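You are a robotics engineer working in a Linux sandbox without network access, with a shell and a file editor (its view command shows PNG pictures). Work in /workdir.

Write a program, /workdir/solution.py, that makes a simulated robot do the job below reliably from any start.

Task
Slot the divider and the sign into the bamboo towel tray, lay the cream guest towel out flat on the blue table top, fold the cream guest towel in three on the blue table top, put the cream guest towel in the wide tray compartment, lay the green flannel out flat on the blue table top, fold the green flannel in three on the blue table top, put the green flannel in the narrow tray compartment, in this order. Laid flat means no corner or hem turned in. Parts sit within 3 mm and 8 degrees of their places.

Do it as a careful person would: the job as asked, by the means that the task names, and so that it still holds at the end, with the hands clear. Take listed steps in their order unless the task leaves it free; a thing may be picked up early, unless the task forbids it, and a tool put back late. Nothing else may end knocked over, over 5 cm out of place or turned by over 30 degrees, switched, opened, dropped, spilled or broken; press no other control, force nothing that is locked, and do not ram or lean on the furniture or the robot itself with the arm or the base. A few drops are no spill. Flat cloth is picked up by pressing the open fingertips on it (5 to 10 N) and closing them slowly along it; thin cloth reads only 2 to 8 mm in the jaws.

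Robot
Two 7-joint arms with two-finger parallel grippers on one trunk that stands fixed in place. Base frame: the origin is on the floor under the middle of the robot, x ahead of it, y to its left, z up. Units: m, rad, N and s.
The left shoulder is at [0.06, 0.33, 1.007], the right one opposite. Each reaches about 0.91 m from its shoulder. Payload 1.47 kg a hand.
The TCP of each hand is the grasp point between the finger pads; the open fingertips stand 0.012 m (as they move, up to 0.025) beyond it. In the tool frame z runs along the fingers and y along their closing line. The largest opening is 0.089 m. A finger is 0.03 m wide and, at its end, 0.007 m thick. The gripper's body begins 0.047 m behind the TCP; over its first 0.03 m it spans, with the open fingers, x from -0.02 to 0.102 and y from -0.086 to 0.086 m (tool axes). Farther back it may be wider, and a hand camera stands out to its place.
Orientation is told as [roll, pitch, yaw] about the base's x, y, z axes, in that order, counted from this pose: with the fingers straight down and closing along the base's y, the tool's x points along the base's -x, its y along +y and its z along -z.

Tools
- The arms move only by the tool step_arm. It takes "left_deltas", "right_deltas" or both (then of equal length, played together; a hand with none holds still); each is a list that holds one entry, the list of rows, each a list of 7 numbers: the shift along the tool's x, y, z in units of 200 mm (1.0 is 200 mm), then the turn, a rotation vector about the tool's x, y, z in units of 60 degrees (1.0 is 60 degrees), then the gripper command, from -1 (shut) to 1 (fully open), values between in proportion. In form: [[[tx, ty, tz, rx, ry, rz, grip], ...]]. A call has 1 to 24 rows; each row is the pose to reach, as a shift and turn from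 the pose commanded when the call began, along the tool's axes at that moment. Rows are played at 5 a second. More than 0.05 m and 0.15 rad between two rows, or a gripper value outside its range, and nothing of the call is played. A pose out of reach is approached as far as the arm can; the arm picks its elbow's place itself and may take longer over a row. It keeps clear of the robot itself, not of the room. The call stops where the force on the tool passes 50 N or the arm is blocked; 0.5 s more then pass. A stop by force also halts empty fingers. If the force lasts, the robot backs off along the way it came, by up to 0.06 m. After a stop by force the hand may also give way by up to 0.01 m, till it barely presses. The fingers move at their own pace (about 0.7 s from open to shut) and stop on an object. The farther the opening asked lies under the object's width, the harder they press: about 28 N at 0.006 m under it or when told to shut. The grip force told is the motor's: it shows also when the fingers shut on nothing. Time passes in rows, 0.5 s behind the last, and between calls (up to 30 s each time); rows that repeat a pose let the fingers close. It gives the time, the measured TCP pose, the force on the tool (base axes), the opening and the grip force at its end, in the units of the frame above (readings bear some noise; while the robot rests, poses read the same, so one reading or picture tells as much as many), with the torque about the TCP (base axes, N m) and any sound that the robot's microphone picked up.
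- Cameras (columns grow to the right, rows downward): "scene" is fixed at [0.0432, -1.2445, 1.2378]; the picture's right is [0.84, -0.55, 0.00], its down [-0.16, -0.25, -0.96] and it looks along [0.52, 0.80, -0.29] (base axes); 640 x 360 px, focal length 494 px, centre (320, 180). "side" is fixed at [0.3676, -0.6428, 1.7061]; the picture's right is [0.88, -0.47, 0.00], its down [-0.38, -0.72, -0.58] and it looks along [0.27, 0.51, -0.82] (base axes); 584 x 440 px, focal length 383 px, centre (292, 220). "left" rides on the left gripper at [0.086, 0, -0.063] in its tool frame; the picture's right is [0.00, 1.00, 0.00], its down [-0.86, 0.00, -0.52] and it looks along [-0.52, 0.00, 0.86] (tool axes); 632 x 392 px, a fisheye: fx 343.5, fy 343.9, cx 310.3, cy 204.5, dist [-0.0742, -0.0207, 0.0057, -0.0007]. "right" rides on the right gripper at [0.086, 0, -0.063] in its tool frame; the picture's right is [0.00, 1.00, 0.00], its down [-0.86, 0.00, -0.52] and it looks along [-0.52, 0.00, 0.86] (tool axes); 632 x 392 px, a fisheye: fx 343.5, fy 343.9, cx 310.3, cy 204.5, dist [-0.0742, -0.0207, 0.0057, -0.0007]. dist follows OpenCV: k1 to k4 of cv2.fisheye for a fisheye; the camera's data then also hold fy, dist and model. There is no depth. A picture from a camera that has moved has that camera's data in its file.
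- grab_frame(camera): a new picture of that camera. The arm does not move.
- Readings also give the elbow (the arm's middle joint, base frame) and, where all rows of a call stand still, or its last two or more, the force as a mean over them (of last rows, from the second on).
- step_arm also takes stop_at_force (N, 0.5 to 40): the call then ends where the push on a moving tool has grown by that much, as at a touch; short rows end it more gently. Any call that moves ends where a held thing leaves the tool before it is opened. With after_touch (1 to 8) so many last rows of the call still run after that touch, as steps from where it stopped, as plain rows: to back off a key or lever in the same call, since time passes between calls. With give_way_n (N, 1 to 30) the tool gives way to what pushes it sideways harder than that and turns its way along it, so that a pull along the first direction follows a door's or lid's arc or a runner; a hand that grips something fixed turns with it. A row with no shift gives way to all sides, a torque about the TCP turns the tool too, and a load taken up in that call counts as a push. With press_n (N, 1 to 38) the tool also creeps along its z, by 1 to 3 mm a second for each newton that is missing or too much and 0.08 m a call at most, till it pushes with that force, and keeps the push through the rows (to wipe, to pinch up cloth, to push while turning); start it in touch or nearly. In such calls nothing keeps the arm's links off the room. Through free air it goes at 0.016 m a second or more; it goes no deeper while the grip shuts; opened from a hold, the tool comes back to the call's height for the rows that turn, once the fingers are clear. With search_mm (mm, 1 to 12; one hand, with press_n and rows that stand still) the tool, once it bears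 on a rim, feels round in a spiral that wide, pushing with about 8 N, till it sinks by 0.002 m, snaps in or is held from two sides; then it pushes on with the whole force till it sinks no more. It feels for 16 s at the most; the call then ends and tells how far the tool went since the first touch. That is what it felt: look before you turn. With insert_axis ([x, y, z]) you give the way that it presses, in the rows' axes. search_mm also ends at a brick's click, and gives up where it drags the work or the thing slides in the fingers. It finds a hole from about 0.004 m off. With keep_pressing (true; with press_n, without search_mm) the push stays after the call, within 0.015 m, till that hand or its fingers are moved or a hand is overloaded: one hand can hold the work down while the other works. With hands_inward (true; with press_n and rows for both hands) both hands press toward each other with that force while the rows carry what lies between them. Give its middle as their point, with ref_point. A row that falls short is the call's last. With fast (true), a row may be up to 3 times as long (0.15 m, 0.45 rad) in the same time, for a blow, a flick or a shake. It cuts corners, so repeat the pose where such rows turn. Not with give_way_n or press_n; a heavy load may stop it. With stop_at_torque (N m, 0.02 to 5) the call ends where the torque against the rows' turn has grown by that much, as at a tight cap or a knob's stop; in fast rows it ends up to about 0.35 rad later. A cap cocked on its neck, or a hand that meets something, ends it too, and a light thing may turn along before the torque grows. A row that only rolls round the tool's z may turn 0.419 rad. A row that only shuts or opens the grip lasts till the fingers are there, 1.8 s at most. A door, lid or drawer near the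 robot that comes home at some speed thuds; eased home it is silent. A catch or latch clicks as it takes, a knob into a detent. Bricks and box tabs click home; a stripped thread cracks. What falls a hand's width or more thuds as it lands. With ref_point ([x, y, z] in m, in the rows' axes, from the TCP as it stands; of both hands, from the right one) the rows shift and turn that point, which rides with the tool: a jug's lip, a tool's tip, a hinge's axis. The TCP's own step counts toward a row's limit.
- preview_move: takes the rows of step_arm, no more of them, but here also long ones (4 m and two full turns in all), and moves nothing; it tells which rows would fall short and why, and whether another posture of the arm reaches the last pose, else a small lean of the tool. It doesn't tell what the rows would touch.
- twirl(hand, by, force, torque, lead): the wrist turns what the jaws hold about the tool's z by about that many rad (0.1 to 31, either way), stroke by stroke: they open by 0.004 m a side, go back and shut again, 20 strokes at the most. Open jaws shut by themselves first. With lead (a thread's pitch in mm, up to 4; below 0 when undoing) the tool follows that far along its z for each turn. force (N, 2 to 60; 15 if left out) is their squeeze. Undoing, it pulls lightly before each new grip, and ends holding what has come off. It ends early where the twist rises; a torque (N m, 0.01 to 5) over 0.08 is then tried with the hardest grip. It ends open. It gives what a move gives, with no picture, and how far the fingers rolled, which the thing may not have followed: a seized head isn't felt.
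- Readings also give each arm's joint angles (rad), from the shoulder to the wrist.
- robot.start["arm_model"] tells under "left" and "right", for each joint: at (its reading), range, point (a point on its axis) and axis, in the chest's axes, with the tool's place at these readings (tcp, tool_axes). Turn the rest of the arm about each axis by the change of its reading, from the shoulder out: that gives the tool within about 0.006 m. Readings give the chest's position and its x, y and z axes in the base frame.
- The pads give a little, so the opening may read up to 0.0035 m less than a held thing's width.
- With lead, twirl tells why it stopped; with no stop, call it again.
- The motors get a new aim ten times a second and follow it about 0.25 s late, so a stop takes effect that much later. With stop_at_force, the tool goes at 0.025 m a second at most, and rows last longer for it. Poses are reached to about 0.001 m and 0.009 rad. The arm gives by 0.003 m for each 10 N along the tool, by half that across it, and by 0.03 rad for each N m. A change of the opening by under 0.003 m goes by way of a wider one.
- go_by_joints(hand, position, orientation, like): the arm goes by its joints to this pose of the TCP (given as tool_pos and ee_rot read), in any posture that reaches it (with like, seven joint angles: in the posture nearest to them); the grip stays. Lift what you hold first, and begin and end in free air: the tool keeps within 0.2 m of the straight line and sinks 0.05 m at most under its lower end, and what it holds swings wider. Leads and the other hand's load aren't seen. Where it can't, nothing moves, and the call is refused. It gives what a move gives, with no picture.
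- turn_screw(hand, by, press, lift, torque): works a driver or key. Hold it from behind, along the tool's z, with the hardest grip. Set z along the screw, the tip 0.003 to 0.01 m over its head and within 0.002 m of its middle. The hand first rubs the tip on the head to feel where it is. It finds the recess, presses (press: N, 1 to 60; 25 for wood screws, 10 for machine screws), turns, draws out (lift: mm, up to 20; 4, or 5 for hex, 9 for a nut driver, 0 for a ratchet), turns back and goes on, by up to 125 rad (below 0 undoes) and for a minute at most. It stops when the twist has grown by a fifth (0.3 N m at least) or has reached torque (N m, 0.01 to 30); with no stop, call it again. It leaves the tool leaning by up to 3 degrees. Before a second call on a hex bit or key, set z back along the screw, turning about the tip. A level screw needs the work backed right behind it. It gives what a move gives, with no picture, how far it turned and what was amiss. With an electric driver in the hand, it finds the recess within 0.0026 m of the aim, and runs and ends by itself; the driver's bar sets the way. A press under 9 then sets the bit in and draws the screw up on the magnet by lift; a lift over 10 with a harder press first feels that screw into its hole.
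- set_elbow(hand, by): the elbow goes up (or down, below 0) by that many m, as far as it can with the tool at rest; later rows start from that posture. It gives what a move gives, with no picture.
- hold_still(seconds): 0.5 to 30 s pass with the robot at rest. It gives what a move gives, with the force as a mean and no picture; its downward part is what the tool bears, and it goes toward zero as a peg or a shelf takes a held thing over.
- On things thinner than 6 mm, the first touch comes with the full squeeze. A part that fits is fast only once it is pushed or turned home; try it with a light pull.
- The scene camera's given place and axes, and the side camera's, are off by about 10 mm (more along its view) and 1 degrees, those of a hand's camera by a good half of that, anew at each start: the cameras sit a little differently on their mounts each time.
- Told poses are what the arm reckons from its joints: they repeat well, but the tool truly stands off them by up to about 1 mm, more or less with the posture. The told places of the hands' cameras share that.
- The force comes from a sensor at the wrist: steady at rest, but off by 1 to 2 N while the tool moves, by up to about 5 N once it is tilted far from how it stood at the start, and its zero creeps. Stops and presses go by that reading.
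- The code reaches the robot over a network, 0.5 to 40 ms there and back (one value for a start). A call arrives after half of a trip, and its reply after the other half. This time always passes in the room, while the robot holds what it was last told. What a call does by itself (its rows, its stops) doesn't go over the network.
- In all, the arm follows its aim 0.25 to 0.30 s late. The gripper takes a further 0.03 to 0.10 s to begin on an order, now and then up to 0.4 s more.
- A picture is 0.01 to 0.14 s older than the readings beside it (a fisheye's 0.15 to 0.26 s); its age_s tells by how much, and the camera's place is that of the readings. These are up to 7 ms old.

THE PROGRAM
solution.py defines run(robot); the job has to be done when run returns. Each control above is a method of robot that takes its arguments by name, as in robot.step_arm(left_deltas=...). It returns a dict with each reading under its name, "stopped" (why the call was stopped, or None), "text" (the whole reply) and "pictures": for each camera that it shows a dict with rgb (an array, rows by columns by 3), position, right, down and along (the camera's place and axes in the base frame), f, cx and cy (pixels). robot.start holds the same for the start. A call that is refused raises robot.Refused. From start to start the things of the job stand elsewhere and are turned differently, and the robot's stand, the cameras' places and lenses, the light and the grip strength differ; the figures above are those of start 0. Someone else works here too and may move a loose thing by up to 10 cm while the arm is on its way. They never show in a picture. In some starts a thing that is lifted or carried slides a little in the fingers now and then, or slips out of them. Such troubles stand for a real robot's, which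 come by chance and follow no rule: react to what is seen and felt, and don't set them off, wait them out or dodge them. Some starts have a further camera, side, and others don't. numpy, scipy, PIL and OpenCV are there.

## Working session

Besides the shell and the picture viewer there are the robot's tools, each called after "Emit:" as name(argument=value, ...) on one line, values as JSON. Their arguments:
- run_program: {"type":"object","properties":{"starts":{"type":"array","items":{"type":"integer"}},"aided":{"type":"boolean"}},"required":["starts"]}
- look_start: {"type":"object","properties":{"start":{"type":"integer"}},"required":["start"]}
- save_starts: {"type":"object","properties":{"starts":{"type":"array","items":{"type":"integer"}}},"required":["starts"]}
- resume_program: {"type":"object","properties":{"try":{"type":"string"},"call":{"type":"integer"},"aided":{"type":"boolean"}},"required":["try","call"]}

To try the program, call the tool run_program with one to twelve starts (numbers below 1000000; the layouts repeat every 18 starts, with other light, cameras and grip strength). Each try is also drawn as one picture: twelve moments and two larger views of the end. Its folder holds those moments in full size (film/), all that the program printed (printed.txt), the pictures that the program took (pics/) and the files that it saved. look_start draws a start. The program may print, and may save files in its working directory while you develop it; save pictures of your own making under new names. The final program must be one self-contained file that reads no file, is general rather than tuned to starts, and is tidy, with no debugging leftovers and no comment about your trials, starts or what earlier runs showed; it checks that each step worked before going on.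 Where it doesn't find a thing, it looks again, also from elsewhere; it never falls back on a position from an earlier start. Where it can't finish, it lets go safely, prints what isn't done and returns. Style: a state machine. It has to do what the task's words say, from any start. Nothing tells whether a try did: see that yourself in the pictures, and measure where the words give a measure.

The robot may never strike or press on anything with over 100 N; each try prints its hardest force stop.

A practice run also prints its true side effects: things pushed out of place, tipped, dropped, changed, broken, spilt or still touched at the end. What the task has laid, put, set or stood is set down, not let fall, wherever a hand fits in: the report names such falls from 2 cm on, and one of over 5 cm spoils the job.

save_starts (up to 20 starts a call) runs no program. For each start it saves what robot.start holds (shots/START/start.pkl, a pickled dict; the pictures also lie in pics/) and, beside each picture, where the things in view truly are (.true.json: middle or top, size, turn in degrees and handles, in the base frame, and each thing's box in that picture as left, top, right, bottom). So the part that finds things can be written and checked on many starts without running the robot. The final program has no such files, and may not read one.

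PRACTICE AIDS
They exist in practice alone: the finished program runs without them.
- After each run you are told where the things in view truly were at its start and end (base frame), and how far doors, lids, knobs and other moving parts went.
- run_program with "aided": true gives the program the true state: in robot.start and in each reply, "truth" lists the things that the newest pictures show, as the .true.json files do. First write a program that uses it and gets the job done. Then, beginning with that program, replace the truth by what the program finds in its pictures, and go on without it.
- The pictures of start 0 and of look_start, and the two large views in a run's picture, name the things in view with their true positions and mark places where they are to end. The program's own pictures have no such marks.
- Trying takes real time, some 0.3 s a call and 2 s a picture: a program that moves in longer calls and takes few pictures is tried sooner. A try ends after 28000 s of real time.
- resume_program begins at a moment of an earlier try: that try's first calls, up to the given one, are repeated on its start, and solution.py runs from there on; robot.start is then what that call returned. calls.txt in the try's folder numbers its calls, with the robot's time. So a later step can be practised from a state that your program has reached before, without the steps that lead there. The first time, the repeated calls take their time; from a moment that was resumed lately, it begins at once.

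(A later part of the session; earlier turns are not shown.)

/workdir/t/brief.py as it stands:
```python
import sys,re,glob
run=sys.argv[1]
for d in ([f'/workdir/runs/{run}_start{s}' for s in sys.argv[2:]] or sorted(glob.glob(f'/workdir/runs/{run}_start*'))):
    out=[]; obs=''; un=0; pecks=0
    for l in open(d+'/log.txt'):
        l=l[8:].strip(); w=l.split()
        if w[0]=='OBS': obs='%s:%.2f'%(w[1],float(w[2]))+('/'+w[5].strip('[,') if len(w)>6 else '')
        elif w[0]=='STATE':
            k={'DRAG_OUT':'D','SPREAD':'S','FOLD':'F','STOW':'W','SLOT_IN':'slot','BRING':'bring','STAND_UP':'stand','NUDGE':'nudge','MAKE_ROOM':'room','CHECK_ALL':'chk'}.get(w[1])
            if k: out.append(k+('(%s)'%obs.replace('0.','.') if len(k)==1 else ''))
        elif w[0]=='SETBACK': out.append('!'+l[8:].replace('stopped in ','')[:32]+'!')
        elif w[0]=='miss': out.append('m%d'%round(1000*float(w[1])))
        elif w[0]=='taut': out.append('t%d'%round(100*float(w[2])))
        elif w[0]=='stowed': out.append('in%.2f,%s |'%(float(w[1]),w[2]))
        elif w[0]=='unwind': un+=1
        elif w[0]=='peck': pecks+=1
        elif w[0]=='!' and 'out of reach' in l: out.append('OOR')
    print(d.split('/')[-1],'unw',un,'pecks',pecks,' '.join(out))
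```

```bash
cd /workdir && cat src/f_parts.py src/h_job.py
```

```text
# ---------------------------------------------------------------- the divider and the sign

class Fitter:
    """Finds a part, stands it up if it has fallen, and slots it into the tray."""

    def __init__(self, scene, part, pictures):
        self.scene, self.body, self.part = scene, scene.body, part
        self.spot = scene.table.spot_part(part, pictures, {})
        self.place = None       # where it rests, or where it is to go back to
        self.hold = {}          # by hand: the hand's pose in the part's frame
        self.balked = False     # whether the fingers found no room round it

    def locate(self):
        """Finds the part. Tells whether it sits in its seat."""
        scene, part = self.scene, self.part
        for variant in (0, 1, 0, 1):
            if self.spot is None:
                self.spot = scene.table.spot_part(part, scene.look_all_over(variant), scene.others(part))
            if self.spot is None:
                self.spot = moved(scene.tray, part.seat)[:2]
            pictures = scene.look_around(self.spot, height=0.36 + 0.06 * variant)
            log("truth", truth(self.part.name))  #DBG
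            if scene.over_tray(self.spot, 0.03):
                scene.find_tray(pictures)
                if self.is_in_place(pictures):
                    return True
            self.spot = scene.table.spot_part(part, pictures, scene.others(part))
            if self.spot is not None:
                floor = TABLE_Z + TRAY_FLOOR * scene.over_tray(self.spot, -0.01)
                self.place = fit_part(part, pictures, self.spot, floor, scene.others(part))
                if self.place is not None:
                    return False
        raise Setback(f"the {part.name} is not in sight")

    def is_in_place(self, pictures):
        """Whether the pictures show it in its seat. Less is asked of a part seen there before, as cloth may hide its edges."""
        seat = self.scene.tray @ frame(self.part.seat)
        rays = part_rays(self.part, pictures, seat, 0.03, self.scene.others(self.part))
        _, agreement = fit_outline(self.part.boxes, seat, rays, vec(0.001, 0.001, 0.001, 0.005, 0.005, 0.005), (0.003, 0.001))
        log("seat", len(rays), agreement)  #DBG
        return agreement > (0.35 if self.part in self.scene.fitted else 0.5) and agreement * len(rays) > 1000 * self.part.length

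    def is_upright(self):
        return self.place[2, 2] > 0.95

    def grasp(self, hand, grip):
        """The hand's pose for a grip of the part as it rests: from above, with the wrist in the middle of its range."""
        poses = [hand_pose(hand, self.place @ turn @ grip.matrix, grip.opening) for turn in self.part.turns]
        return wrist_free(hand, min(poses, key=lambda pose: 5 * pose.pointing[2] + abs(pose.yaw - mid_yaw(hand, pose.p))))

    def picking_hand(self):
        seating = self.scene.hand_at_tray()
        strain = {hand: extra_lean(hand, self.grasp(hand, self.part.grips[0])) for hand in HANDS}
        return seating if strain[seating] < self.part.length - 0.04 else min(HANDS, key=strain.get)

    def pick(self, hand, grip):
        """Takes the part after a last look from close by, since it may have been moved."""
        body, part = self.body, self.part
        grasp = self.grasp(hand, grip)
        hover = leaning(hand, grasp).back(0.07 + 0.4 * (part.length - 0.08))
        body.hurry({hand: hover, OTHER[hand]: aside(OTHER[hand], grasp.p[1])}, hold=3)
        rays = part_rays(part, [self.scene.look(hand)], self.place, 0.03, self.scene.others(part))
        seen, agreement = fit_outline(part.boxes, self.place, rays, vec(0.003, 0.003, 0.001, 0, 0, 0.03), (0.003, 0.001))
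        log("hover", hand, len(rays), agreement, (seen - self.place)[:3, 3], heading((inv(self.place) @ seen)[:2, 0]), grasp.yaw, leaning(hand, grasp).lean)  #DBG
        shift = norm((seen - self.place)[:3, 3])
        at_tray = self.scene.over_tray(self.spot, 0.05)
        if agreement < (0.35 if at_tray else 0.55) or shift > 0.012:
            raise Setback(f"the {part.name} is no longer where it was")
        if shift > 0.005:
            self.place = seen
        square = self.grasp(hand, grip)
        square = square.but(z=max(square.p[2], TABLE_Z + 0.027), yaw=nearest(square.yaw, grasp.yaw))
        grasp = leaning(hand, square)
        body.go(hand, grasp.back(0.06 if at_tray else 0.03))
        if body.go(hand, grasp, step=0.005, stop_at_force=6):
            self.balked = at_tray
            raise Setback(f"the fingers met something on their way to the {part.name}")
        pointing = grasp.pointing @ square.matrix[:3, :3]
        jaws = square.matrix @ frame(spin=(0, math.atan2(pointing[0], pointing[2]), 0))
        self.place = min((self.place @ turn for turn in part.turns), key=lambda place: norm(place @ grip.matrix - jaws))
        self.close(hand, inv(self.place) @ jaws)

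    def close(self, hand, hold):
        self.body.grip([hand], 0)
        st(self.body, "closed", [hand])  #DBG
        widths = np.ptp(self.part.boxes[..., abs(hold[:3, 1]).argmax()], axis=1)
        if abs(widths - self.body.opening(hand)).min() > 0.005:
            self.release(hand)
            raise Setback(f"the {self.part.name} is not properly in the jaws")
        self.hold[hand] = hold

    def release(self, hand):
        self.hold.pop(hand, None)
        self.body.grip([hand], min(MAX_OPENING, self.body.opening(hand) + 0.022))
        self.body.go(hand, self.body.aim[hand].back(0.08))

    def holding_at(self, hand, place):
        return hand_pose(hand, place @ self.hold[hand], 0)

    def carry(self, hand, place):
        """Lifts the part, turns it where it is clear of the leaflet, and brings it over the place."""
        start, end = self.body.aim[hand], self.holding_at(hand, place)
        z = max(start.p[2], TABLE_Z + 0.135)
        x = min(start.p[0], self.scene.leaflet_front(start.p[1]) - self.part.length / 2 - 0.03)
        turning = start.but(z=z, shift=(x - start.p[0], 0, 0))
        self.spot = None
        self.body.go(hand, start.but(z=z), turning, turning.but(yaw=end.yaw, lean=end.lean), end.but(z=z), end, hold=2)
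        self.spot = place[:2, 3]

    def set_down(self, hand):
        self.carry(hand, frame((0, 0, 0.02)) @ self.place)
        self.body.go(hand, *(self.holding_at(hand, frame((0, 0, z)) @ self.place) for z in (0.018, -0.008)), step=0.002, stop_at_force=4)
        self.release(hand)

    def put_back(self):
        for hand in list(self.hold):
            try:
                if self.body.holds(hand):
                    self.set_down(hand)
            finally:
                self.hold.pop(hand, None)

    def free_place(self, hand):
        """A bare place where this hand can stand the part for the hand that seats it."""
        scene, cells = self.scene, self.scene.table.cells
        bare = shown(scene.look_all_over(), "table", at_height(cells, TABLE_Z))[0] > 0.2
        own = moved(inv(self.place), at_height(cells, moved(self.place, self.part.middle)[2])) - self.part.middle
        bare |= (abs(own) < np.ptp(self.part.corners, axis=0) / 2 + 0.025).all(-1) & ~scene.over_tray(cells, 0)
        room = ndimage.minimum_filter1d(ndimage.distance_transform_edt(np.pad(bare, 1))[1:-1, 1:-1] * Table.CELL,
                                        int(np.ptp(self.part.corners[:, 0]) / Table.CELL), axis=0)
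        reach = np.maximum(*(norm(cells - SHOULDER[h][:2], axis=-1) for h in (hand, scene.hand_at_tray())))
        score = 8 * np.minimum(room, 0.07 + self.part.corners[:, 1].max()) - np.maximum(reach, 0.64) - 0.1 * norm(cells - (0.55, 0), axis=-1)
        return on_table(*cells.reshape(-1, 2)[score.argmax()], 0)

    def bring(self):
        """Stands the part where the hand that seats it can take it well."""
        hand = self.picking_hand()
        place = self.free_place(hand)
        self.pick(hand, self.part.grips[0])
        self.place = place
        self.set_down(hand)

    def grip_from_above(self):
        """The hand and the grip that come to the part most nearly from above."""
        def strain(choice):
            pose = self.grasp(*choice)
            return norm(pose.lean) + 2 * extra_lean(choice[0], pose) + 0.1 * norm(pose.p - SHOULDER[choice[0]])

        return min(((hand, Pose(grip.p * (1, side, 1), side * grip.yaw, grip.lean * (1, side), grip.opening))
                    for hand, side in SIDE.items() for grip in self.part.grips), key=strain)

    def is_hemmed_in(self):
        return self.balked or norm(self.grasp(*self.grip_from_above()).lean) > 0.8

    def nudge(self):
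        """Draws the part away from the tray's walls under the fingertips."""
        body, middle = self.body, moved(self.place, self.part.middle)
        hand = min(HANDS, key=lambda h: norm(middle - SHOULDER[h]))
        shift = max((0.035 * along(angle) for angle in np.arange(16) * PI / 8), key=lambda s: self.scene.to_wood(middle[:2] + s))
        touch = Pose(middle + (0, 0, 0.02), mid_yaw(hand, middle), opening=0.004)
        self.balked = False
        body.hurry({hand: touch.but(z=TABLE_Z + 0.14), OTHER[hand]: aside(OTHER[hand], middle[1])}, hold=1)
        body.go(hand, touch, step=0.004, stop_at_force=3)
        st(body, "nudge", [hand])  #DBG
        body.play({hand: [body.aim[hand].but(shift=(*(s * shift), 0)) for s in np.linspace(0, 1, 10)]}, press_n=4)
        st(body, "nudged", [hand])  #DBG
        body.go(hand, body.aim[hand].back(0.08))

    def stand_up(self):
        """Stands the fallen part on the table."""
        hand, grip = self.grip_from_above()
        lies_flat = norm(grip.lean) > 1
        place = self.free_place(OTHER[hand] if lies_flat else hand)
        self.pick(hand, grip)
        if lies_flat:
            hand = self.hand_over(hand, place)
        self.place = place
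        self.set_down(hand)

    def hand_over(self, giver, place):
        """Offers the part to the other hand, which can stand it at the place. Gives that hand."""
        body, grip, taker, side = self.body, self.part.offer, OTHER[giver], SIDE[giver]
        pointing = self.hold[giver][:3, 2]
        y, z = side * unit(grip.pointing - pointing), -unit(grip.pointing + pointing)
        offered = frame((self.scene.table.low[0] / 2 + 0.38, 0, TABLE_Z + 0.14))
        offered[:3, :3] = np.cross(y, z), y, z
        self.spot = None
        lifted = body.aim[giver].but(z=TABLE_Z + 0.2)
        body.go(giver, lifted)
        drawn_in = wrist_free(giver, Pose((offered[0, 3], side * 0.1, lifted.p[2]), lifted.yaw, opening=0))
        offer, take = self.holding_at(giver, offered), hand_pose(taker, offered @ grip.matrix, grip.opening)
        body.move({giver: drawn_in, taker: aside(taker, 0)}, {giver: offer, taker: aside(taker, 0)},
                  {giver: offer, taker: take.back(0.16)}, {giver: offer, taker: take.back(0.05)}, hold=1)
        st(body, "offered"); log(body.last["left_joint angles"], body.last["right_joint angles"]); snap(body)  #DBG
        if body.go(taker, take, step=0.005, stop_at_force=6):
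            raise Setback(f"the fingers met the {self.part.name} too early")
        self.close(taker, grip.matrix)
        snap(body)  #DBG
        self.place = place
        self.release(giver)
        body.go(giver, body.aim[giver].back(0.06), aside(giver, place[1, 3]))
        return taker

    def slot_in(self):
        hand = self.scene.hand_at_tray()
        self.pick(hand, self.part.grips[0])
        for _ in range(2):
            self.carry(hand, self.scene.tray @ self.over_seat(*self.part.hover))
            tray = self.line_up(hand)
            if (self.enter_slots if self.part is DIVIDER else self.enter_socket)(hand, tray):
                return self.release(hand)
        raise Setback(f"the {self.part.name} did not go into its seat")

    def over_seat(self, x, y, z):
        return frame(vec(*self.part.seat[:2], TRAY_RIM) + (x, y, z))

    def line_up(self, hand):
        """Looks at the held part and its seat together. Gives the tray's place as that picture shows it."""
        body, part, tray = self.body, self.part, self.scene.tray
        for _ in range(3):
            picture, tool = self.scene.look(hand), body.aim[hand].matrix
            before, tray = tray, self.scene.tray_in(picture)
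            guess = tool @ inv(self.hold[hand])
            rays = part_rays(part, [picture], guess, 0.015, self.scene.others(part))
            held, agreement = fit_outline(part.boxes, guess, rays, vec(0.004, 0.003, 0.005, 0.003, 0.03, 0.003), (0.004, 0.001, 0.0002))
            if tray is None or agreement < 0.5 or not body.holds(hand):
                raise Setback(f"the {part.name} and its seat are not both in sight")
            self.hold[hand] = inv(held) @ tool
            self.scene.tray = on_table(*tray[:2, 3], heading(tray[:2, 0]))
            log("line", (inv(guess) @ held)[:3, 3], cv2.Rodrigues((inv(guess) @ held)[:3, :3])[0].ravel(), agreement, "seen", moved(held, part.middle), "tray z", tray[2, 3], truth(part.name))  #DBG
            if norm((tray - before)[:2, 3]) < 0.015:
                break
            body.go(hand, self.holding_at(hand, tray @ self.over_seat(*part.hover)), step=0.02, hold=2)
        return tray

    def push_home(self, hand, at_mouth):
        """Pushes the part straight down from the mouth of its seat. Tells whether it went in."""
        depth = TRAY_RIM - TRAY_FLOOR
        self.body.go(hand, at_mouth.but(shift=(0, 0, -depth - 0.012)), step=0.003, stop_at_force=7)
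        st(self.body, "home %.4f" % (self.body.aim[hand].p[2] - at_mouth.p[2] + depth), [hand])  #DBG
        return at_mouth.p[2] - self.body.aim[hand].p[2] > 0.6 * depth

    def enter_slots(self, hand, tray):
        """Weaves the divider's near end into its slot, draws it against the wall and weaves the far end in after it."""
        body, part = self.body, self.part
        share = np.linspace(0, 1, 25)[1:]
        weaving = list(zip(share, 0.004 * np.sin(10 * PI * share)))

        def pose(x, y, z, pitch=-0.08, yaw=0.0):
            return self.holding_at(hand, tray @ self.over_seat(x, y, z) @ frame(spin=(0, pitch, yaw), about=(-part.length / 2, 0, 0)))

        body.go(hand, pose(0.004, 0, 0.008), step=0.02, spin=0.1)
        if body.play({hand: [pose(0.004, w, 0.006 - 0.018 * s) for s, w in weaving]}, stop_at_force=5):
            return False
        body.go(hand, pose(-0.003, 0, -0.012), step=0.002)
        body.play({hand: [pose(-0.003 - 0.002 * s, 0, -0.012, 0.08 * (s - 1), 1.2 * w / part.length) for s, w in weaving]})
        return self.push_home(hand, pose(-0.005, 0, 0, 0))

    def enter_socket(self, hand, tray):
        """Tries the sign's foot lightly at points round the socket's middle, until it sinks in."""
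        body = self.body

        def pose(xy, z):
            return self.holding_at(hand, tray @ self.over_seat(*xy, z))

        clear = 0.008
        for k in range(24):
            xy = 0.0006 * math.sqrt(k) * along(2.4 * k)
            body.go(hand, body.aim[hand].but(z=pose(xy, clear).p[2]), pose(xy, clear), step=0.01)
            body.go(hand, pose(xy, clear - 0.02), step=0.0012, stop_at_force=3.5)
            reached = body.aim[hand].p[2] - pose(xy, 0).p[2]
            st(body, "peck %d %.4f %s" % (k, reached, _r((body.measured(hand, 0).matrix @ inv(self.hold[hand]) - tray @ self.over_seat(0, 0, 0))[:2, 3])), [hand])  #DBG
            if reached < clear - 0.017:
                return self.push_home(hand, pose(xy, 0))
            clear = reached + 0.004
        return False


# ---------------------------------------------------------------- the job

class State(enum.Enum):
    SURVEY = enum.auto()
    INSPECT_PART = enum.auto()
    NUDGE = enum.auto()
    STAND_UP = enum.auto()
    BRING = enum.auto()
    SLOT_IN = enum.auto()
    MAKE_ROOM = enum.auto()
    INSPECT_CLOTH = enum.auto()
    DRAG_OUT = enum.auto()
    SPREAD = enum.auto()
    FOLD = enum.auto()
    STOW = enum.auto()
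    CHECK_ALL = enum.auto()
    RECOVER = enum.auto()
    DONE = enum.auto()


class Job:
    """Each state is a method that gives the next. Every action is followed by an inspection of what it did."""
    TRIES = {State.SURVEY: 3, State.INSPECT_PART: 18, State.MAKE_ROOM: 6, State.INSPECT_CLOTH: 45, State.RECOVER: 25}

    def __init__(self, robot):
        self.robot, self.body = robot, Body(robot)
        self.scene = Scene(self.body)
        self.todo = [DIVIDER, SIGN, TOWEL, FLANNEL]
        self.handlers = {}
        self.tries = Counter()
        self.folds = None       # None until the cloth has been seen lying flat
        self.spreads = None     # counted from the last drag
        self.fold_side = self.pair = None

    @property
    def handler(self):
        return self.handlers[self.todo[0]]

    def run(self):
        state = State.SURVEY
        state = getattr(self, "first", state)  #DBG
        while state is not State.DONE:
            step = (state, *self.todo[:1])
            self.tries[step] += 1
            if self.tries[step] > self.TRIES.get(state, math.inf):
                break
            log("STATE", state.name, self.todo and self.todo[0].name, "t=%.1f" % self.body.last["time"]); keep(self)  #DBG
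            if self.body.last["time"] > LIMIT or state.name == UNTIL: break  #DBG
            try:
                state = getattr(self, state.name.lower())()
            except (Setback, self.robot.Refused) as trouble:
                log("SETBACK", str(trouble))  #DBG
                print(f"{state.name}: {trouble}")
                state = State.RECOVER
        self.finish()

    def inspection(self):
        if not self.handlers:
            return State.SURVEY
        if not self.todo:
            return State.CHECK_ALL
        if self.todo == [TOWEL, FLANNEL] and not self.scene.waiting:
            return State.MAKE_ROOM
        return State.INSPECT_PART if isinstance(self.todo[0], Part) else State.INSPECT_CLOTH

    def survey(self):
        self.body.take_posture()
        pictures = self.scene.survey()
        self.handlers = {thing: (Fitter if isinstance(thing, Part) else Folder)(self.scene, thing, pictures) for thing in self.todo}
        return self.inspection()

    def inspect_part(self):
        fitter = self.handler
        if fitter.locate():
            self.scene.fitted.append(self.todo.pop(0))
            return self.inspection()
        if fitter.is_hemmed_in():
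            return State.NUDGE
        if not fitter.is_upright():
            return State.STAND_UP
        return State.SLOT_IN if fitter.picking_hand() == self.scene.hand_at_tray() else State.BRING

    def nudge(self):
        self.handler.nudge()
        return State.INSPECT_PART

    def stand_up(self):
        self.handler.stand_up()
        return State.INSPECT_PART

    def bring(self):
        self.handler.bring()
        return State.INSPECT_PART

    def slot_in(self):
        self.handler.slot_in()
        return State.INSPECT_PART

    def make_room(self):
        waiting = self.handlers[FLANNEL]
        waiting.locate()
        ys = self.scene.table.high[1] - waiting.shape.outline[:, 1]
        if ys.max() > 0.28 and ys.min() > 0.08 and self.tries[State.MAKE_ROOM, TOWEL] < 4:
            waiting.move_aside()
        else:
            self.scene.waiting = waiting.shape
        return self.inspection()

    def inspect_cloth(self):
        folder = self.handler
        pictures = folder.locate()
        if self.folds == 2 and self.scene.over_tray(folder.spot, 0):
            self.scene.find_tray(pictures)
            if folder.is_in_place(pictures):
                self.todo.pop(0)
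                self.folds = self.spreads = self.scene.waiting = None
                return self.inspection()
            if self.scene.to_wood(folder.near_end()[0]) < 0.036:
                self.folds = None
        folds = folder.folds_shown()
        if folds == 0:
            self.fold_side = -1 if folder.spot[1] >= 0 else 1
        self.folds = folds if folds == 0 or (self.folds is not None and folds in (self.folds, self.folds + 1)) else None
        if self.folds is not None:
            return State.STOW if self.folds == 2 else State.FOLD
        score, self.pair = folder.best_pair()
        heap = self.spreads is None and folder.shape.cover < 0.4 and score < 0.15
        stuck = (self.spreads or 0) >= 3 and folder.shape.cover < 0.62
        return State.DRAG_OUT if self.pair is None or heap or stuck else State.SPREAD

    def drag_out(self):
        self.spreads = 0
        self.handler.drag_out()
        return State.INSPECT_CLOTH

    def spread(self):
        self.spreads = (self.spreads or 0) + 1
        self.handler.spread(self.pair)
        return State.INSPECT_CLOTH

    def fold(self):
        self.handler.fold(self.fold_side * (-1) ** self.folds, self.folds)
        return State.INSPECT_CLOTH

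    def stow(self):
        self.handler.stow()
        return State.INSPECT_CLOTH

    def check_all(self):
        pictures = self.scene.look_around(self.scene.tray[:2, 3])
        self.scene.find_tray(pictures)
        self.todo = [thing for thing, handler in self.handlers.items() if not handler.is_in_place(pictures)]
        return State.INSPECT_CLOTH if self.todo and isinstance(self.todo[0], Cloth) else State.DONE

    def recover(self):
        if self.inspection() is State.INSPECT_PART:
            self.handler.put_back()
        with suppress(ShortFall):
            self.body.let_go()
        self.body.unwind(always=True)
        return self.inspection()

    def finish(self):
        try:
            self.body.let_go()
        except (Setback, self.robot.Refused) as trouble:
            print("While letting go:", trouble)
        if self.todo:
            print("Not done:", ", ".join(f"the {thing.name} is not in its place in the tray" for thing in self.todo))


def run(robot):
    Job(robot).run()
```

```bash
cd /workdir && cat src/g_cloth.py; cat x/drop_cloth.py
```

```text
# ---------------------------------------------------------------- the cloths

PINCH_Z = TABLE_Z + 0.029      # the TCP's height when the fingers press on one layer


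@dataclass
class Pinch:
    """The open hand's pose, the side whose finger stays still, and the way that the hem runs to the other hand."""
    pose: Pose
    inward: np.ndarray
    hem: np.ndarray = None

    def closing(self, pose, share):
        return pose.but(opening=self.pose.opening * (1 - share), shift=(*(self.inward * share * self.pose.opening / 2), 0))


class Pair:
    """Both hands' pinches of a cloth, and how they turn to hold it square before the robot."""

    def __init__(self, *pinches):
        self.pinches = dict(zip(HANDS, pinches))
        self.shut = {hand: pinch.closing(pinch.pose, 1) for hand, pinch in self.pinches.items()}
        left, right = (self.shut[hand].p[:2] for hand in HANDS)
        self.middle, self.span = at_height((left + right) / 2, TABLE_Z + 0.12), norm(left - right) - 0.01
        self.slew = wrap(PI / 2 - heading(left - right))
        self.twist = {hand: self.slew + wrap(heading(SIDE[hand] * (right - left)) - heading(pinch.hem))
                      for hand, pinch in self.pinches.items()}

    def poses(self, middle, span, turned=1.0):
        half = span / 2 * vec(*along(PI / 2 - (1 - turned) * self.slew), 0)
        return {hand: wrist_free(hand, Pose(middle + SIDE[hand] * half, pose.yaw + turned * self.twist[hand], opening=0))
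                for hand, pose in self.shut.items()}

    def rising(self, top):
        return [self.poses(self.middle + s * (top - self.middle), self.span, s) for s in np.linspace(0, 1, 6)]

    def ease(self, top, last):
        """From 0 to 1: how well the hands can lift the cloth to the top and lay it down to the last place."""
        opened_up = {hand: pinch.pose for hand, pinch in self.pinches.items()}
        if any(clearance(poses) < 0.02 for poses in (opened_up, self.shut, *self.rising(top))):
            return 0
        laid = self.poses(last, self.span)
        return math.exp(-sum(2 * norm(pinch.pose.lean) + 2 * abs(pinch.pose.yaw + self.twist[hand] - laid[hand].yaw)
                             + abs(pinch.hem @ pinch.inward) for hand, pinch in self.pinches.items()))


class Folder:
    """Finds a cloth, lays it out, folds it and puts it into its compartment."""

    def __init__(self, scene, cloth, pictures):
        self.scene, self.body, self.cloth = scene, scene.body, cloth
        self.shape = find_cloth(cloth, scene.table, pictures)
        self.spot = self.shape and self.shape.centre
        self.diagonal = math.hypot(cloth.length, cloth.width)
        self.luck = np.random.default_rng(0)

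    def locate(self):
        scene = self.scene
        for variant in (0, 1, 0, 1):
            close = self.spot is not None
            pictures = scene.look_around(self.spot, height=0.42) if close else scene.look_all_over(variant)
            self.shape = find_cloth(self.cloth, scene.table, pictures)
            was, self.spot = self.spot, self.shape and self.shape.centre
            if self.shape and close and norm(self.spot - was) < 0.15:
                show(self)  #DBG
                return pictures
        raise Setback(f"the {self.cloth.name} is not in sight")

    def plan_pinch(self, hand, xy, yaw, opening, inward=(0, 0), travel=0.0):
        """A pinch, or None. It leans as its reach needs, also after a travel inward, but so that both fingertips touch."""
        if xy[0] < self.scene.table.low[0] + 0.012 or norm(xy - SHOULDER[hand][:2]) < 0.24:
            return None
        upright = Pose((*xy, PINCH_Z), yaw, opening=opening)
        away = unit(xy - SHOULDER[hand][:2])
        pad = along(yaw) * np.sign(along(yaw) @ away)
        for lean in np.arange(0, 0.56, 0.05):
            pose = upright.but(lean=min(lean, 0.1) * away + max(0, lean - 0.1) * pad)
            ends = pose, pose.but(shift=(*(vec(*inward) * (travel + opening / 2)), 0.02))
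            if all(overreach(hand, end) <= 0 and not self.scene.near_leaflet(end) for end in ends):
                return Pinch(pose, vec(*inward))
        return None

    def tip_pinches(self, hand, tip, toward):
        """The ways to pinch a tip, first those over the side that runs toward a point."""
        sides = sorted(tip.sides, key=lambda side: -side @ (toward - tip.point))
        for side, other in (sides, sides[::-1]):
            inward = left_of(side) * np.sign(left_of(side) @ other)
            slant = np.clip((side @ other) / (inward @ other), -0.5, 1.2)
            xy = tip.point + 0.019 * inward + 0.02 * (1 + slant) * side
            middle = mid_yaw(hand, xy)
            for turn in sorted((wrap(heading(way * side) - middle) for way in (1, -1)), key=abs):
                free = abs(turn) < 2.6 and not self.scene.over_tray(xy, 0.03)
                if free and (pinch := self.plan_pinch(hand, xy, middle + turn, 0.038, inward)):
                    yield Pinch(pinch.pose, inward, sides[0])

    def middle_pinch(self):
        """A wide pinch well inside the cloth, clear of the tray's walls and the divider, and its hand."""
        outline = self.shape.outline[::5].astype(np.float32)
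        points = grid(outline.min(0), outline.max(0), 0.01).reshape(-1, 2)
        depth = np.array([cv2.pointPolygonTest(outline, tuple(p), True) for p in points])
        room = np.minimum(depth, self.scene.to_wood(points) - 0.04)
        points, room = points[room > 0.005], room[room > 0.005]
        for xy in points[np.argsort(self.luck.normal(-room, 0.003))]:
            hand = min(HANDS, key=lambda h: norm(xy - SHOULDER[h][:2]))
            if pinch := self.plan_pinch(hand, xy, heading(xy - SHOULDER[hand][:2]) + SIDE[hand] * PI, 0.055):
                return hand, pinch
        raise Setback(f"the {self.cloth.name} is out of reach")

    def approach(self, pinches, height):
        waiting = {OTHER[hand]: aside(OTHER[hand], pinch.pose.p[1]) for hand, pinch in pinches.items()}
        self.body.hurry({**waiting, **{hand: pinch.pose.but(z=TABLE_Z + 0.16) for hand, pinch in pinches.items()}},
                        {**waiting, **{hand: pinch.pose.back(height) for hand, pinch in pinches.items()}})

    def pinch(self, pinches, height, force=7):
        """Feels down to the cloth from a height, presses the fingertips on it and closes them."""
        body = self.body
        show(self, {h: p.pose for h, p in pinches.items()})  #DBG
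        self.approach(pinches, height)
        body.play({hand: [body.aim[hand]] * int(height / 0.0032) for hand in pinches}, press_n=force)
        shares = np.r_[0, 0, np.linspace(0, 1, 7), 1]
        body.play({hand: [pinch.closing(body.aim[hand], s) for s in shares] for hand, pinch in pinches.items()}, press_n=force)
        st(body, "pinch", pinches); log("joints", *[body.last[h + "_joint angles"] for h in HANDS])  #DBG
        if not all(body.holds(hand) for hand in pinches):
            raise Setback(f"a pinch missed the {self.cloth.name}")

    def release(self, hands, opening, away):
        body = self.body
        body.grip(hands, opening)
        body.move(*({hand: body.aim[hand].but(shift=(*away, z)) for hand in hands} for z in (0.035, 0.1)))

    def move_aside(self):
        """Slides the heap to the table's end, to make room."""
        body, table = self.body, self.scene.table
        hand, pinch = self.middle_pinch()
        self.pinch({hand: pinch}, 0.06)
        start = body.aim[hand]
        shift = vec(table.low[0] + 0.17 - self.spot[0], table.high[1] - 0.025 - self.shape.outline[:, 1].max())
        self.spot = self.spot + shift
        body.go(hand, *(start.but(shift=(*(s * shift), z)) for s, z in ((0, 0.04), (1, 0.04), (1, 0.01))))
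        self.release([hand], 0.07, (0, 0))

    def drag_out(self):
        """Lifts the cloth by one point until it hangs free, and draws it out along the table."""
        body, scene, shape = self.body, self.scene, self.shape
        choices = [(tip.merit * norm(tip.point - shape.centre) ** 3 * self.luck.lognormal(0.3 * SIDE[hand] - 2 * norm(pinch.pose.lean), 0.3),
                    hand, pinch) for tip in shape.tips for hand in HANDS for pinch in self.tip_pinches(hand, tip, shape.centre)]
        hand, pinch = max(choices, key=lambda choice: choice[0])[1:] if choices else self.middle_pinch()
        self.pinch({hand: pinch}, 0.04 if choices else 0.07)
        start, hang = body.aim[hand], self.diagonal - 0.025
        x, last = scene.table.low[0] + 0.21, scene.centred(hang) - hang / 2 + 0.04
        first = min(last + hang + 0.1, scene.room()[1], SHOULDER[hand][1] + 0.62)
        way = [start.but(z=TABLE_Z + 0.2), start.but(z=TABLE_Z + hang + 0.06, shift=(x - start.p[0], 0, 0))]
        way += [Pose((x, first + s * (last - first), PINCH_Z + 0.01 + hang * (1 - drop)), start.yaw, opening=0)
                for s, drop in ((0, 0), (0.35, 0.17), (0.65, 0.5), (1, 1))]
        self.spot = vec(x, last + hang / 2)
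        waiting = aside(OTHER[hand], min(last, start.p[1]) if hand == "left" else max(first, start.p[1]))
        body.move(*({hand: wrist_free(hand, pose), OTHER[hand]: waiting} for pose in way))
        st(body, "dragged", [hand])  #DBG
        self.release([hand], 0.035, (0, -0.01))

    def promise(self, a, b):
        """How likely it is that two tips are the ends of a hem, best of a long one."""
        cloth, distance = self.cloth, norm(a.point - b.point)
        if distance > cloth.length + 0.025:
            fit = 0.05
        elif distance > cloth.length - 0.06 and self.shape.straight_between(a, b):
            fit = 3
        else:
            fit = min(1, distance / cloth.width)
        return a.merit * b.merit * fit * (8 if a.on_diagonal != b.on_diagonal else 1)

    def spreading_places(self, span):
        """Where the middle between the hands is to be: for drawing the cloth taut, and at last on the table."""
        cloth, near = self.cloth, self.scene.table.low[0]
        return (vec(near + 0.24, self.scene.centred(cloth.length + 0.02), PINCH_Z + min(cloth.length, self.diagonal - 0.5 * span) + 0.03),
                vec(max(near + 0.075, 0.31), self.scene.centred(span + 0.05), PINCH_Z + 0.009))

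    def best_pair(self):
        """The most promising way to take the cloth by two tips: its score and the Pair, if there is one."""
        ranked = [(self.promise(a, b) * self.luck.lognormal(0, 0.3), a, b) for a, b in itertools.permutations(self.shape.tips, 2)
                  if norm(a.point - b.point) > 0.17 and unit(a.point - b.point)[1] > -0.15]
        best = (0, None)
        for promise, a, b in sorted(ranked, key=lambda choice: -choice[0]):
            if promise > best[0]:
                for pinches in itertools.product(self.tip_pinches("left", a, b.point), self.tip_pinches("right", b, a.point)):
                    pair = Pair(*pinches)
                    best = max(best, (promise * pair.ease(*self.spreading_places(pair.span)), pair), key=lambda choice: choice[0])
        log("pair", best[0])  #DBG
        return best

    def spread(self, pair):
        """Lifts the cloth by two tips, draws it taut between them, and lays it down toward the robot."""
        body, cloth = self.body, self.cloth
        self.pinch(pair.pinches, 0.025)
        top = self.spreading_places(pair.span)[0]
        self.spot = top[:2] - (0.04, 0)
        body.move(*pair.rising(top), hold=4)
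        span = self.draw_taut(pair, top)
        hang = cloth.width if span > 0.75 * cloth.length else cloth.length
        last = self.spreading_places(span)[1]
        first = vec(self.scene.leaflet_front(last[1] + vec(-span, span) / 2) - 0.045, last[1], PINCH_Z + hang - 0.01)
        body.move(pair.poses(first + (0, 0, 0.01), span), pair.poses(first, span), step=0.03, hold=3)
        # Where the table is not deep enough, the spare length goes into a pleat rather than into a turned hem.
        roomy = first[0] - last[0] > hang + 0.01
        way = ((0.35, 0.17), (0.6, 0.44), (0.85, 0.78), (1, 1)) if roomy else ((0.33, 0.17), (0.42, 0.35), (0.42, 0.85), (1, 1))
        body.move(*(pair.poses(first + (last - first) * (s, 0, drop), span) for s, drop in way), step=0.038)
        st(body, "laid")  #DBG
        self.release(HANDS, 0.03, (-0.02, 0))

    def draw_taut(self, pair, middle):
        """Parts the hands in small steps until the cloth pulls. Gives the span at which it is just straight."""
        def pull():
            return -sum(SIDE[hand] * self.body.last[hand + "_mean force"][1] for hand in HANDS) / 2

        slack, span = pull(), pair.span
        F = []  #DBG
        while span < self.diagonal - 0.05:
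            span += 0.018
            self.body.move(pair.poses(middle, span), hold=2)
            F.append(round(pull() - slack, 2))  #DBG
            if not all(self.body.holds(hand) for hand in HANDS):
                raise Setback(f"the {self.cloth.name} slipped from a hand")
            if pull() - slack > 0.6:
                break
        log("taut", pair.span, span, F)  #DBG
        return span - min(0.014, 0.004 + 0.004 * (pull() - slack))

    def folds_shown(self):
        """How many folds the cloth shows if it lies as a neat rectangle, else None."""
        cloth, shape = self.cloth, self.shape
        if shape.cover > 0.8:
            return 0 if shape.is_rectangle(cloth.width, cloth.length, 0.016, 0.011) and shape.cover > 0.965 else None
        folds = 1 if shape.cover > 0.52 else 2
        return folds if shape.is_rectangle(cloth.width, cloth.length * (3 - folds) / 3, 0.022, 0.022) else None

    def fold(self, side, folds_before):
        """Lays a third of the cloth over, by the two corners on its left (side 1) or right (-1)."""
        body, cloth = self.body, self.cloth
        own = "left" if side > 0 else "right"
        near, far = self.shape.quadrangle()[:, (side + 1) // 2]
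        hem = unit(far - near)
        inward = -side * left_of(hem)
        travel = cloth.length * 2 / 3 - 0.091 + 0.013 * folds_before
        pinches = {hand: self.plan_pinch(hand, corner + 0.02 * inward, nearest(heading(hem), SIDE[hand] * PI), 0.036, inward, travel)
                   for hand, corner in ((own, far - 0.022 * hem), (OTHER[own], near + 0.022 * hem))}
        if not all(pinches.values()):
            return self.slide(-side)
        self.pinch(pinches, 0.008)
        rise = 0.014 + 0.007 * folds_before
        body.play({hand: [pose.but(shift=(*(inward * travel * (1 - math.cos(a)) / 2), 0.39 * travel * math.sin(a) + rise * a / PI))
                          for a in np.linspace(0, PI, 15)[1:]] for hand, pose in body.aim.items()})
        st(body, "over")  #DBG
        self.release(HANDS, 0.03, 0.02 * inward)

    def slide(self, side):
        """Draws the cloth to its left (side 1) or right (-1) under the fingertips, so that both hands reach its other end."""
        body, corners = self.body, self.shape.quadrangle()
        edge = corners[:, (side + 1) // 2].mean(0)
        distance = min(0.2, side * (self.scene.room()[(side + 1) // 2] - edge[1]))
        hand = "left" if side > 0 else "right"
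        touch = self.plan_pinch(hand, edge - (0, side * 0.03), SIDE[hand] * PI / 2, 0.07)
        if touch is None or distance < 0.02:
            raise Setback(f"the {self.cloth.name} lies out of reach")
        self.approach({hand: touch}, 0.015)
        way = np.r_[np.zeros(7), np.linspace(0, side * distance, 14)]
        body.play({hand: [body.aim[hand].but(shift=(0, y, 0)) for y in way]}, press_n=5)
        self.spot = self.spot + (0, side * distance)
        body.go(hand, body.aim[hand].but(shift=(0, 0, 0.1)))

    def near_end(self):
        """Where the folded cloth is taken, and the way from there to its far end."""
        near, far = self.shape.quadrangle().mean(1)
        return near + 0.03 * unit(far - near), unit(far - near)

    def stow(self):
        """Lifts the folded cloth by its near end, stands its far end in the compartment and lays it down."""
        body, scene = self.body, self.scene
        hand = scene.hand_at_tray()
        xy, ahead = self.near_end()
        pinch = self.plan_pinch(hand, xy, heading(ahead) + SIDE[hand] * PI / 2, 0.06, ahead)
        if pinch is None:
            return self.slide(SIDE[hand])
        self.pinch({hand: pinch}, 0.06 if scene.over_tray(xy, 0.03) else 0.025, force=9)
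        self.spot = None
        up = [body.aim[hand].but(shift=(self.cloth.width - 0.055) * vec(*(ahead * (1 - math.cos(a))), math.sin(a)))
              for a in np.linspace(0, 0.46 * PI, 13)[1:]]
        body.go(hand, *up, up[-1].but(shift=(0, 0, 0.08)))
        offset, play = 0, np.ptp(self.cloth.bay) / 2 - self.cloth.length / 6
        for attempts_left in (3, 2, 1, 0):
            above, *down, end = self.way_in(hand, offset)
            body.go(hand, above, step=0.025, hold=4)
            tray = scene.tray_in(scene.look(hand))
            peek(self, hand, "above")  #DBG
            if attempts_left and tray is not None and norm((tray - scene.tray)[:2, 3]) > 0.01:
                scene.tray = on_table(*tray[:2, 3], heading(tray[:2, 0]))
                continue
            body.go(hand, *down, step=0.022)
            miss = self.off_middle(scene.look(hand))
            log("miss", miss); peek(self, hand, "half")  #DBG
            if abs(miss) < 0.7 * play or not attempts_left:
                break
            offset = np.clip(offset - miss, -0.04, 0.04)
            body.go(hand, *down[-2::-1], above)
        body.go(hand, end, step=0.03)
        st(body, "laid in", [hand])  #DBG
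        self.spot = moved(scene.tray, (0, np.mean(self.cloth.bay), 0))[:2]
        body.go(hand, *(end.but(opening=0.05 * s, shift=-0.015 * s * scene.tray[:3, 0]) for s in (0.25, 0.5, 0.75, 1)))
        body.go(hand, body.aim[hand].but(shift=(0, 0, 0.1)))

    def way_in(self, hand, offset):
        """The hand's poses: over the compartment, on the way down till the cloth is half laid, and at the end."""
        far, hang = self.cloth.width / 2, self.cloth.width - 0.05
        way = ((far - 0.05, offset, hang + 0.065), (far - 0.04, offset, hang + 0.015), (far - 0.02, offset, hang - 0.01),
               (far - 0.55 * hang, 0.6 * offset, 0.52 * hang), (far - hang + 0.007, 0.3 * offset, 0))
        points = moved(self.scene.tray, np.add(way, (0, np.mean(self.cloth.bay), PINCH_Z - TABLE_Z + TRAY_FLOOR + 0.014)))
        return [Pose(point, heading(self.scene.tray[:2, 0]) + SIDE[hand] * PI / 2, opening=0) for point in points]

    def off_middle(self, picture):
        """How far the far end of the half-laid cloth lies to the left of its compartment's middle."""
        cells = grid((0.085, -0.12), (0.14, 0.121), 0.002)
        points = moved(self.scene.tray, at_height(cells + (0, np.mean(self.cloth.bay)), 0.025))
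        share = shown([picture], self.cloth.colour, points)[0]
        return (share * cells[..., 1]).sum() / (share.sum() + 1)

    def is_in_place(self, pictures):
        cloth, tray = self.cloth, self.scene.tray
        inside = grid((-TRAY_HALF_INSIDE, cloth.bay[0]), (TRAY_HALF_INSIDE, cloth.bay[1]), 0.004)
        covered = (shown(pictures, cloth.colour, moved(tray, at_height(inside, 0.02)))[0] > 0.4).sum() * 0.004 ** 2
        around = grid((-0.3, -0.3), (0.3, 0.3), 0.004)
        beyond = (abs(around - (0, np.mean(cloth.bay))) > (TRAY_HALF_INSIDE + 0.005, np.ptp(cloth.bay) / 2 + 0.005)).any(-1)
        spilt = opened(shown(pictures, cloth.colour, moved(tray, at_height(around, TRAY_RIM)))[0] > 0.7, 1)[beyond].sum() * 0.004 ** 2
        log("stowed", covered / (cloth.length * cloth.width / 3), spilt)  #DBG
        return covered > 0.8 * cloth.length * cloth.width / 3 and spilt < 0.0004


LIMIT = 1500
import os
_rng = np.random.default_rng(int.from_bytes(os.urandom(4), "little")); _dropped = set(); _carry = Fitter.carry; _way = Folder.way_in
def _arm(h, hand, name, choose):
    _dropped.add(name); body = h.body; play = body.play
    def p(paths, **o):
        path = paths[hand]; k = int(choose(path)); op = min(MAX_OPENING, body.opening(hand) + 0.02)
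        body.play = play
        play({hand: path[:k + 1]}); body.grip([hand], op)
        log("DROP", name, k, len(path), path[k].p)
        raise Setback("dropped for practice")
    body.play = p
def _c(self, hand, place):
    if self.part is SIGN and SIGN.name not in _dropped and self.scene.over_tray(place[:2, 3], 0.03):
        _arm(self, hand, SIGN.name, lambda path: len(path) - 1); self.balked = True
        place = frame((-_rng.uniform(0.0, 0.05), _rng.uniform(0, 0.09), 0.03), (0, -0.4, 0), place[:3, 3]) @ place
    _carry(self, hand, place)
def _w(self, hand, offset):
    if self.cloth.name not in _dropped:
        _arm(self, hand, self.cloth.name, lambda path: _rng.choice([i for i, q in enumerate(path[:-3]) if self.scene.over_tray(q.p[:2], 0.02)]))
    return _way(self, hand, offset)
Fitter.carry = _c; Folder.way_in = _w
```

```bash
cd /workdir && python3 t/brief.py 017; cat t/pick.py; cat t/lib.py; cat sh_log.sh
```

```text
017_start54 unw 15 pecks 1 slot slot !row 11 (right hand): the held th! nudge stand slot room room room D(4:.21/.22) S(5:.45/.46) t22 S(6:.68/.68) t46 S(7:.58/.58) t38 D(8:.41/.42) S(9:.44/.45) t38 S(10:.94/.94) t40 F(11:1.00/1.0) F(12:.67/.67) W(13:.32/.33) !dropped for practice! in0.40,0.0016 | D(14:.13/.14) S(15:.26/.27) t28 S(16:.24/.24) t29 S(17:.31/.32) t32 D(18:.34/.34) S(19:.45/.45) t31 S(20:.62/.62) t44 S(21:.62/.64) t38 F(22:.97/.99) F(23:.68/.68) W(24:.34/.34) m1 in1.06,0.0 | D(26:.33/.34) S(27:.74/.74) t25 S(28:.87/.87) t25 F(29:1.01/1.0) F(30:.68/.69) W(31:.33/.36) !dropped for practice! in0.00,0.016 | D(32:.21/.24) D(33:.34/.35) S(34:.34/.35) t19 S(35:.34/.35) t20 S(36:.51/.52) t25 D(37:.55/.56) S(38:.49/.5) t25 S(39:.64/.65) t23 F(40:1.01/1.0) F(41:.68/.69) W(42:.34/.35) m-24 m-2 in1.03,0.0 | chk in1.05,0.0 | in1.02,0.0 |
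017_start55 unw 37 pecks 1 slot slot !dropped for practice! nudge stand slot room room D(3:.22/.23) S(4:.35/.35) t38 S(5:.86/.87) t38 S(6:.90/.91) t39 F(7:1.00/1.0) F(8:.68/.68) W(9:.33/.33) !dropped for practice! D(10:.14/.18) S(11:.28/.29) t24 S(12:.87/.87) t38 F(13:.99/.99) F(14:.65/.66) W(15:.31/.32) m5 in1.03,0.0 | D(17:.32/.34) !a pinch missed the green flannel! S(18:.31/.33) t22 F(19:.99/.99) F(20:.68/.68) W(21:.34/.35) !dropped for practice! in0.00,0.011 | D(22:.11/.17) !the green flannel is out of reac! D(23:.11/.17) !the green flannel is out of reac! D(24:.12/.17) !the green flannel is out of reac! D(25:.11/.17) !the green flannel is out of reac! D(26:.11/.17) !the green flannel is out of reac! D(27:.12/.17) !the green flannel is out of reac! D(28:.12/.17) !the green flannel is out of reac! D(29:.12/.17) !the green flannel is out of reac! D(30:.11/.17) !the green flannel is out of reac! D(31:.12/.17) !the green flannel is out of reac! D(32:.12/.17) !the green flannel is out of reac! D(33:.12/.17) !the green flannel is out of reac! D(34:.11/.17) !the green flannel is out of reac! D(35:.12/.17) !the green flannel is out of reac! D(36:.12/.17) !the green flannel is out of reac! D(37:.12/.17) !the green flannel is out of reac! D(38:.11/.17) !the green flannel is out of reac! D(39:.12/.17) !the green flannel is out of reac! D(40:.12/.17) !the green flannel is out of reac! D(41:.11/.17) !the green flannel is out of reac! D(42:.11/.17) !the green flannel is out of reac! D(43:.11/.17) !the green flannel is out of reac! D(44:.12/.17) !the green flannel is out of reac! D(45:.11/.17) !the green flannel is out of reac!
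017_start57 unw 29 pecks 5 slot bring slot !dropped for practice! nudge stand slot room room D(3:.22/.23) S(4:.34/.34) t47 S(5:.44/.45) t45 S(6:.54/.55) t38 S(7:.96/.97) t39 F(8:.98/.99) F(9:.66/.67) D(10:.31/.33) D(11:.20/.21) S(12:.19/.19) t22 S(13:.28/.28) t31 S(14:.52/.52) t29 D(15:.47/.48) S(16:.46/.46) t43 S(17:.64/.64) t38 F(18:.99/.99) F(19:.67/.68) F(20:.68/.69) W(21:.33/.34) !dropped for practice! D(22:.19/.21) S(23:.30/.31) !a pinch missed the cream guest t! S(24:.30/.31) !a pinch missed the cream guest t! S(25:.31/.31) t36 S(26:.90/.89) t39 S(27:.90/.89) t41 S(28:.89/.88) t39 F(29:.99/1.0) F(30:.68/.68) F(31:.68/.69) W(32:.33/.34) m5 in1.09,0.0 | D(34:.27/.3) S(35:.53/.54) t23 S(36:.76/.77) t33 S(37:.49/.51) t23 D(38:.48/.5) S(39:.45/.46) t19 F(40:.97/.98) F(41:.67/.68) W(42:.32/.35) !dropped for practice! !the green flannel is not in sigh! !the green flannel is not in sigh! !the green flannel is not in sigh! !the green flannel is not in sigh! !the green flannel is not in sigh! !the green flannel is not in sigh! !the green flannel is not in sigh!
017_start60 unw 26 pecks 1 slot slot !dropped for practice! nudge stand slot room OOR !a pose was out of reach! OOR room D(3:.23/.23) S(4:.36/.37) t42 S(5:.57/.58) t23 S(6:.59/.59) t39 F(7:.99/1.0) F(8:.67/.67) W(9:.32/.33) !dropped for practice! in0.61,0.0 | D(10:.16/.18) D(11:.19/.2) S(12:.36/.36) t38 S(13:.51/.51) t21 S(14:.42/.42) t39 F(15:.99/.99) F(16:.68/.69) W(17:.32/.33) m6 in1.08,0.0 | D(19:.27/.28) S(20:.53/.54) t24 F(21:.99/1.0) F(22:.70/.71) W(23:.34/.36) !dropped for practice! in0.00,0.01 | D(24:.09/.16) D(25:.19/.21) D(26:.22/.23) S(27:.35/.35) t23 S(28:.28/.29) t30 S(29:.48/.48) t24 D(30:.52/.54) S(31:.36/.37) t26 S(32:.78/.78) t24 F(33:1.00/.99) F(34:.67/.68) W(35:.34/.33) m-18 m3 in1.02,0.0 | chk in1.05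,0.0 | in1.02,0.0 |
017_start65 unw 37 pecks 5 slot slot !dropped for practice! nudge stand !the fingers met something on the! nudge stand slot room room D(3:.23/.23) S(4:.45/.45) t39 S(5:.83/.83) t39 F(6:1.00/1.0) F(7:.68/.67) W(8:.33/.34) !dropped for practice! D(9:.13/.15) S(10:.28/.28) t22 S(11:.46/.46) t35 S(12:.88/.88) t25 S(13:.82/.83) t40 F(14:1.00/.99) F(15:.67/.68) W(16:.33/.33) m13 m8 in1.05,0.0 | D(18:.27/.29) S(19:.45/.46) t22 S(20:.60/.6) t21 S(21:.75/.75) t25 F(22:1.01/1.0) F(23:.67/.67) W(24:.34/.35) !dropped for practice! in0.00,0.0171 | D(25:.21/.25) S(26:.28/.29) t21 S(27:.53/.54) !a pinch missed the green flannel! S(28:.53/.54) !a pinch missed the green flannel! D(29:.54/.54) S(30:.36/.37) !a pinch missed the green flannel! S(31:.36/.37) !a pinch missed the green flannel! S(32:.36/.37) !a pinch missed the green flannel! D(33:.36/.37) S(34:.46/.47) t24 S(35:.81/.81) !a pinch missed the green flannel! S(36:.81/.8) !a pinch missed the green flannel! S(37:.80/.8) !a pinch missed the green flannel! S(38:.80/.8) !a pinch missed the green flannel! S(39:.79/.79) !a pinch missed the green flannel! S(40:.79/.79) t23 F(41:1.01/1.0) F(42:.72/.71) W(43:.37/.37) m18 m10 in1.05,0.0 | chk in1.04,0.0 | in1.07,0.0 |
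import sys,cv2,numpy as np
run=sys.argv[1]; ims=[]
for a in sys.argv[2:]:
    s,os_=a.split(':')
    for o in os_.split(','):
        im=cv2.imread(f'/workdir/runs/{run}_start{s}/o{int(o):02d}.jpg')[30:354,30:450].copy(); cv2.putText(im,f'{s}:{o}',(5,15),0,.5,(0,255,255),1,16); ims.append(im)
ims+=[0*ims[0]]*(-len(ims)%4)
cv2.imwrite('/workdir/pics/m.png',np.vstack([np.hstack(ims[i:i+4]) for i in range(0,len(ims),4)]))
import sys,time,pickle,json,glob,os; sys.path.insert(0,'/workdir/dev')
from mont import mont
for _f in sorted(glob.glob('/workdir/src/[a-z]_*.py')): exec(compile(open(_f).read(),_f,'exec'))
exec(open('/workdir/src/dbg.py').read())
VERB=[True]
def log(*a):
    if VERB[0]: print('   ',*[_r(x) for x in a])
np.set_printoptions(suppress=True,linewidth=200)
def load(f):
    d=json.load(open(f[:-4]+'.json')); d['rgb']=cv2.imread(f)[...,::-1].copy(); return d
def tr(s):
    T={}
    for f in glob.glob(f'/workdir/shots/{s}/pics/*.true.json'):
        for t in json.load(open(f))['things']: T[t['name']]=t
    return T
_a=math.atan2(.5165,.8563); MOUNT=frame(CAMERA_PLACE); MOUNT[:3,:3]=np.array([[0,1,0],[-math.cos(_a),0,-math.sin(_a)],[-math.sin(_a),0,math.cos(_a)]]).T
def pic(f,cams,opening=MAX_OPENING):
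    p=Picture(load(f),cams[f[:-4].split('_')[-1]]); p.tool=p.told@inv(MOUNT); p.hide_fingers(p.tool,opening); p.name=f.split('/')[-1]; return p
def overlay(p):
    im=p.rgb[...,::-1].copy()
    for c,col in (('table',(255,0,0)),('bamboo',(0,200,255)),('cream',(255,255,255)),('green',(0,255,0)),('dark',(0,0,255))):
        m=p.mask(c); im[m]=im[m]*0.5+np.array(col)*0.5
    for c in cv2.findContours(p.clear,cv2.RETR_LIST,1)[0]: cv2.drawContours(im,[c],0,(255,0,255),1)
    return im
def draw(im,p,boxes,place,col=(0,255,255),k=1):
    for b in boxes:
        C=np.array(list(itertools.product(*b.T)))
        for i,j in itertools.combinations(range(8),2):
            if (C[i]!=C[j]).sum()==1:
                uv=p.project(moved(place,np.linspace(C[i],C[j],12))); cv2.polylines(im,[(((uv+.5)*k-.5)*16).astype(np.int32)],False,col,1,cv2.LINE_AA,4)
class Run:
    def __init__(s,name):
        s.dir='/workdir/runs/'+name; k=s.k=json.load(open(s.dir+'/keep.json')); s.cams={h:Camera() for h in HANDS}
        for h in HANDS: s.cams[h].mount=np.array(k['mounts'][h]); s.cams[h].blue=np.array(k['blue'][h])
        t=s.table=Table.__new__(Table); t.low,t.high,t.leaflet=(np.array(k[n]) for n in ('low','high','leaflet')); t.middle=(t.low+t.high)/2; t.cells=grid(t.low,t.high,t.CELL)
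        s.tray=np.array(k['tray']); s.files=[f for f in sorted(glob.glob(s.dir+'/pics/*.png')) if ('left' in f or 'right' in f) and '/000_' not in f]
    def pic(s,i):
        sh=s.k['shots']; p=pic(s.files[i],s.cams,sh[i][1] if i<len(sh) else MAX_OPENING); p.keep_to(s.table); return p
    def pics(s,i,n=4): return [s.pic(j) for j in range(i,i+n)]
    def truth(s,i):
        T={}
        f=s.files[i][:-4]+'.true.json'
        return {t['name']:t for t in json.load(open(f))['things']} if os.path.exists(f) else None
def sheet(ims,cols,name='/workdir/pics/m.png',w=None):
    if w: ims=[cv2.resize(i,(w,int(i.shape[0]*w/i.shape[1])),interpolation=cv2.INTER_AREA) for i in ims]
    H=max(i.shape[0] for i in ims); W=max(i.shape[1] for i in ims); ims=[np.pad(i,((0,H-i.shape[0]),(0,W-i.shape[1]),(0,0))) for i in ims]
    ims+= [0*ims[0]]*(-len(ims)%cols); cv2.imwrite(name,np.vstack([np.hstack(ims[i:i+cols]) for i in range(0,len(ims),cols)]))
#!/bin/bash
# sh_log.sh run pattern starts...
r=$1; p=$2; shift 2
for s in "$@"; do echo == $s; grep -E "$p" /workdir/runs/${r}_start$s/log.txt | cut -c9- | sed -e "s/stopped in row[^[]*by as m[uc]*/STOP/; s/'name.*'centre'//; s/'size.*'yaw'//; s/'foot_top.*//; s/out of reach, approached as far as the arm can/OOR/" | cut -c1-${W:-200}; done
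```

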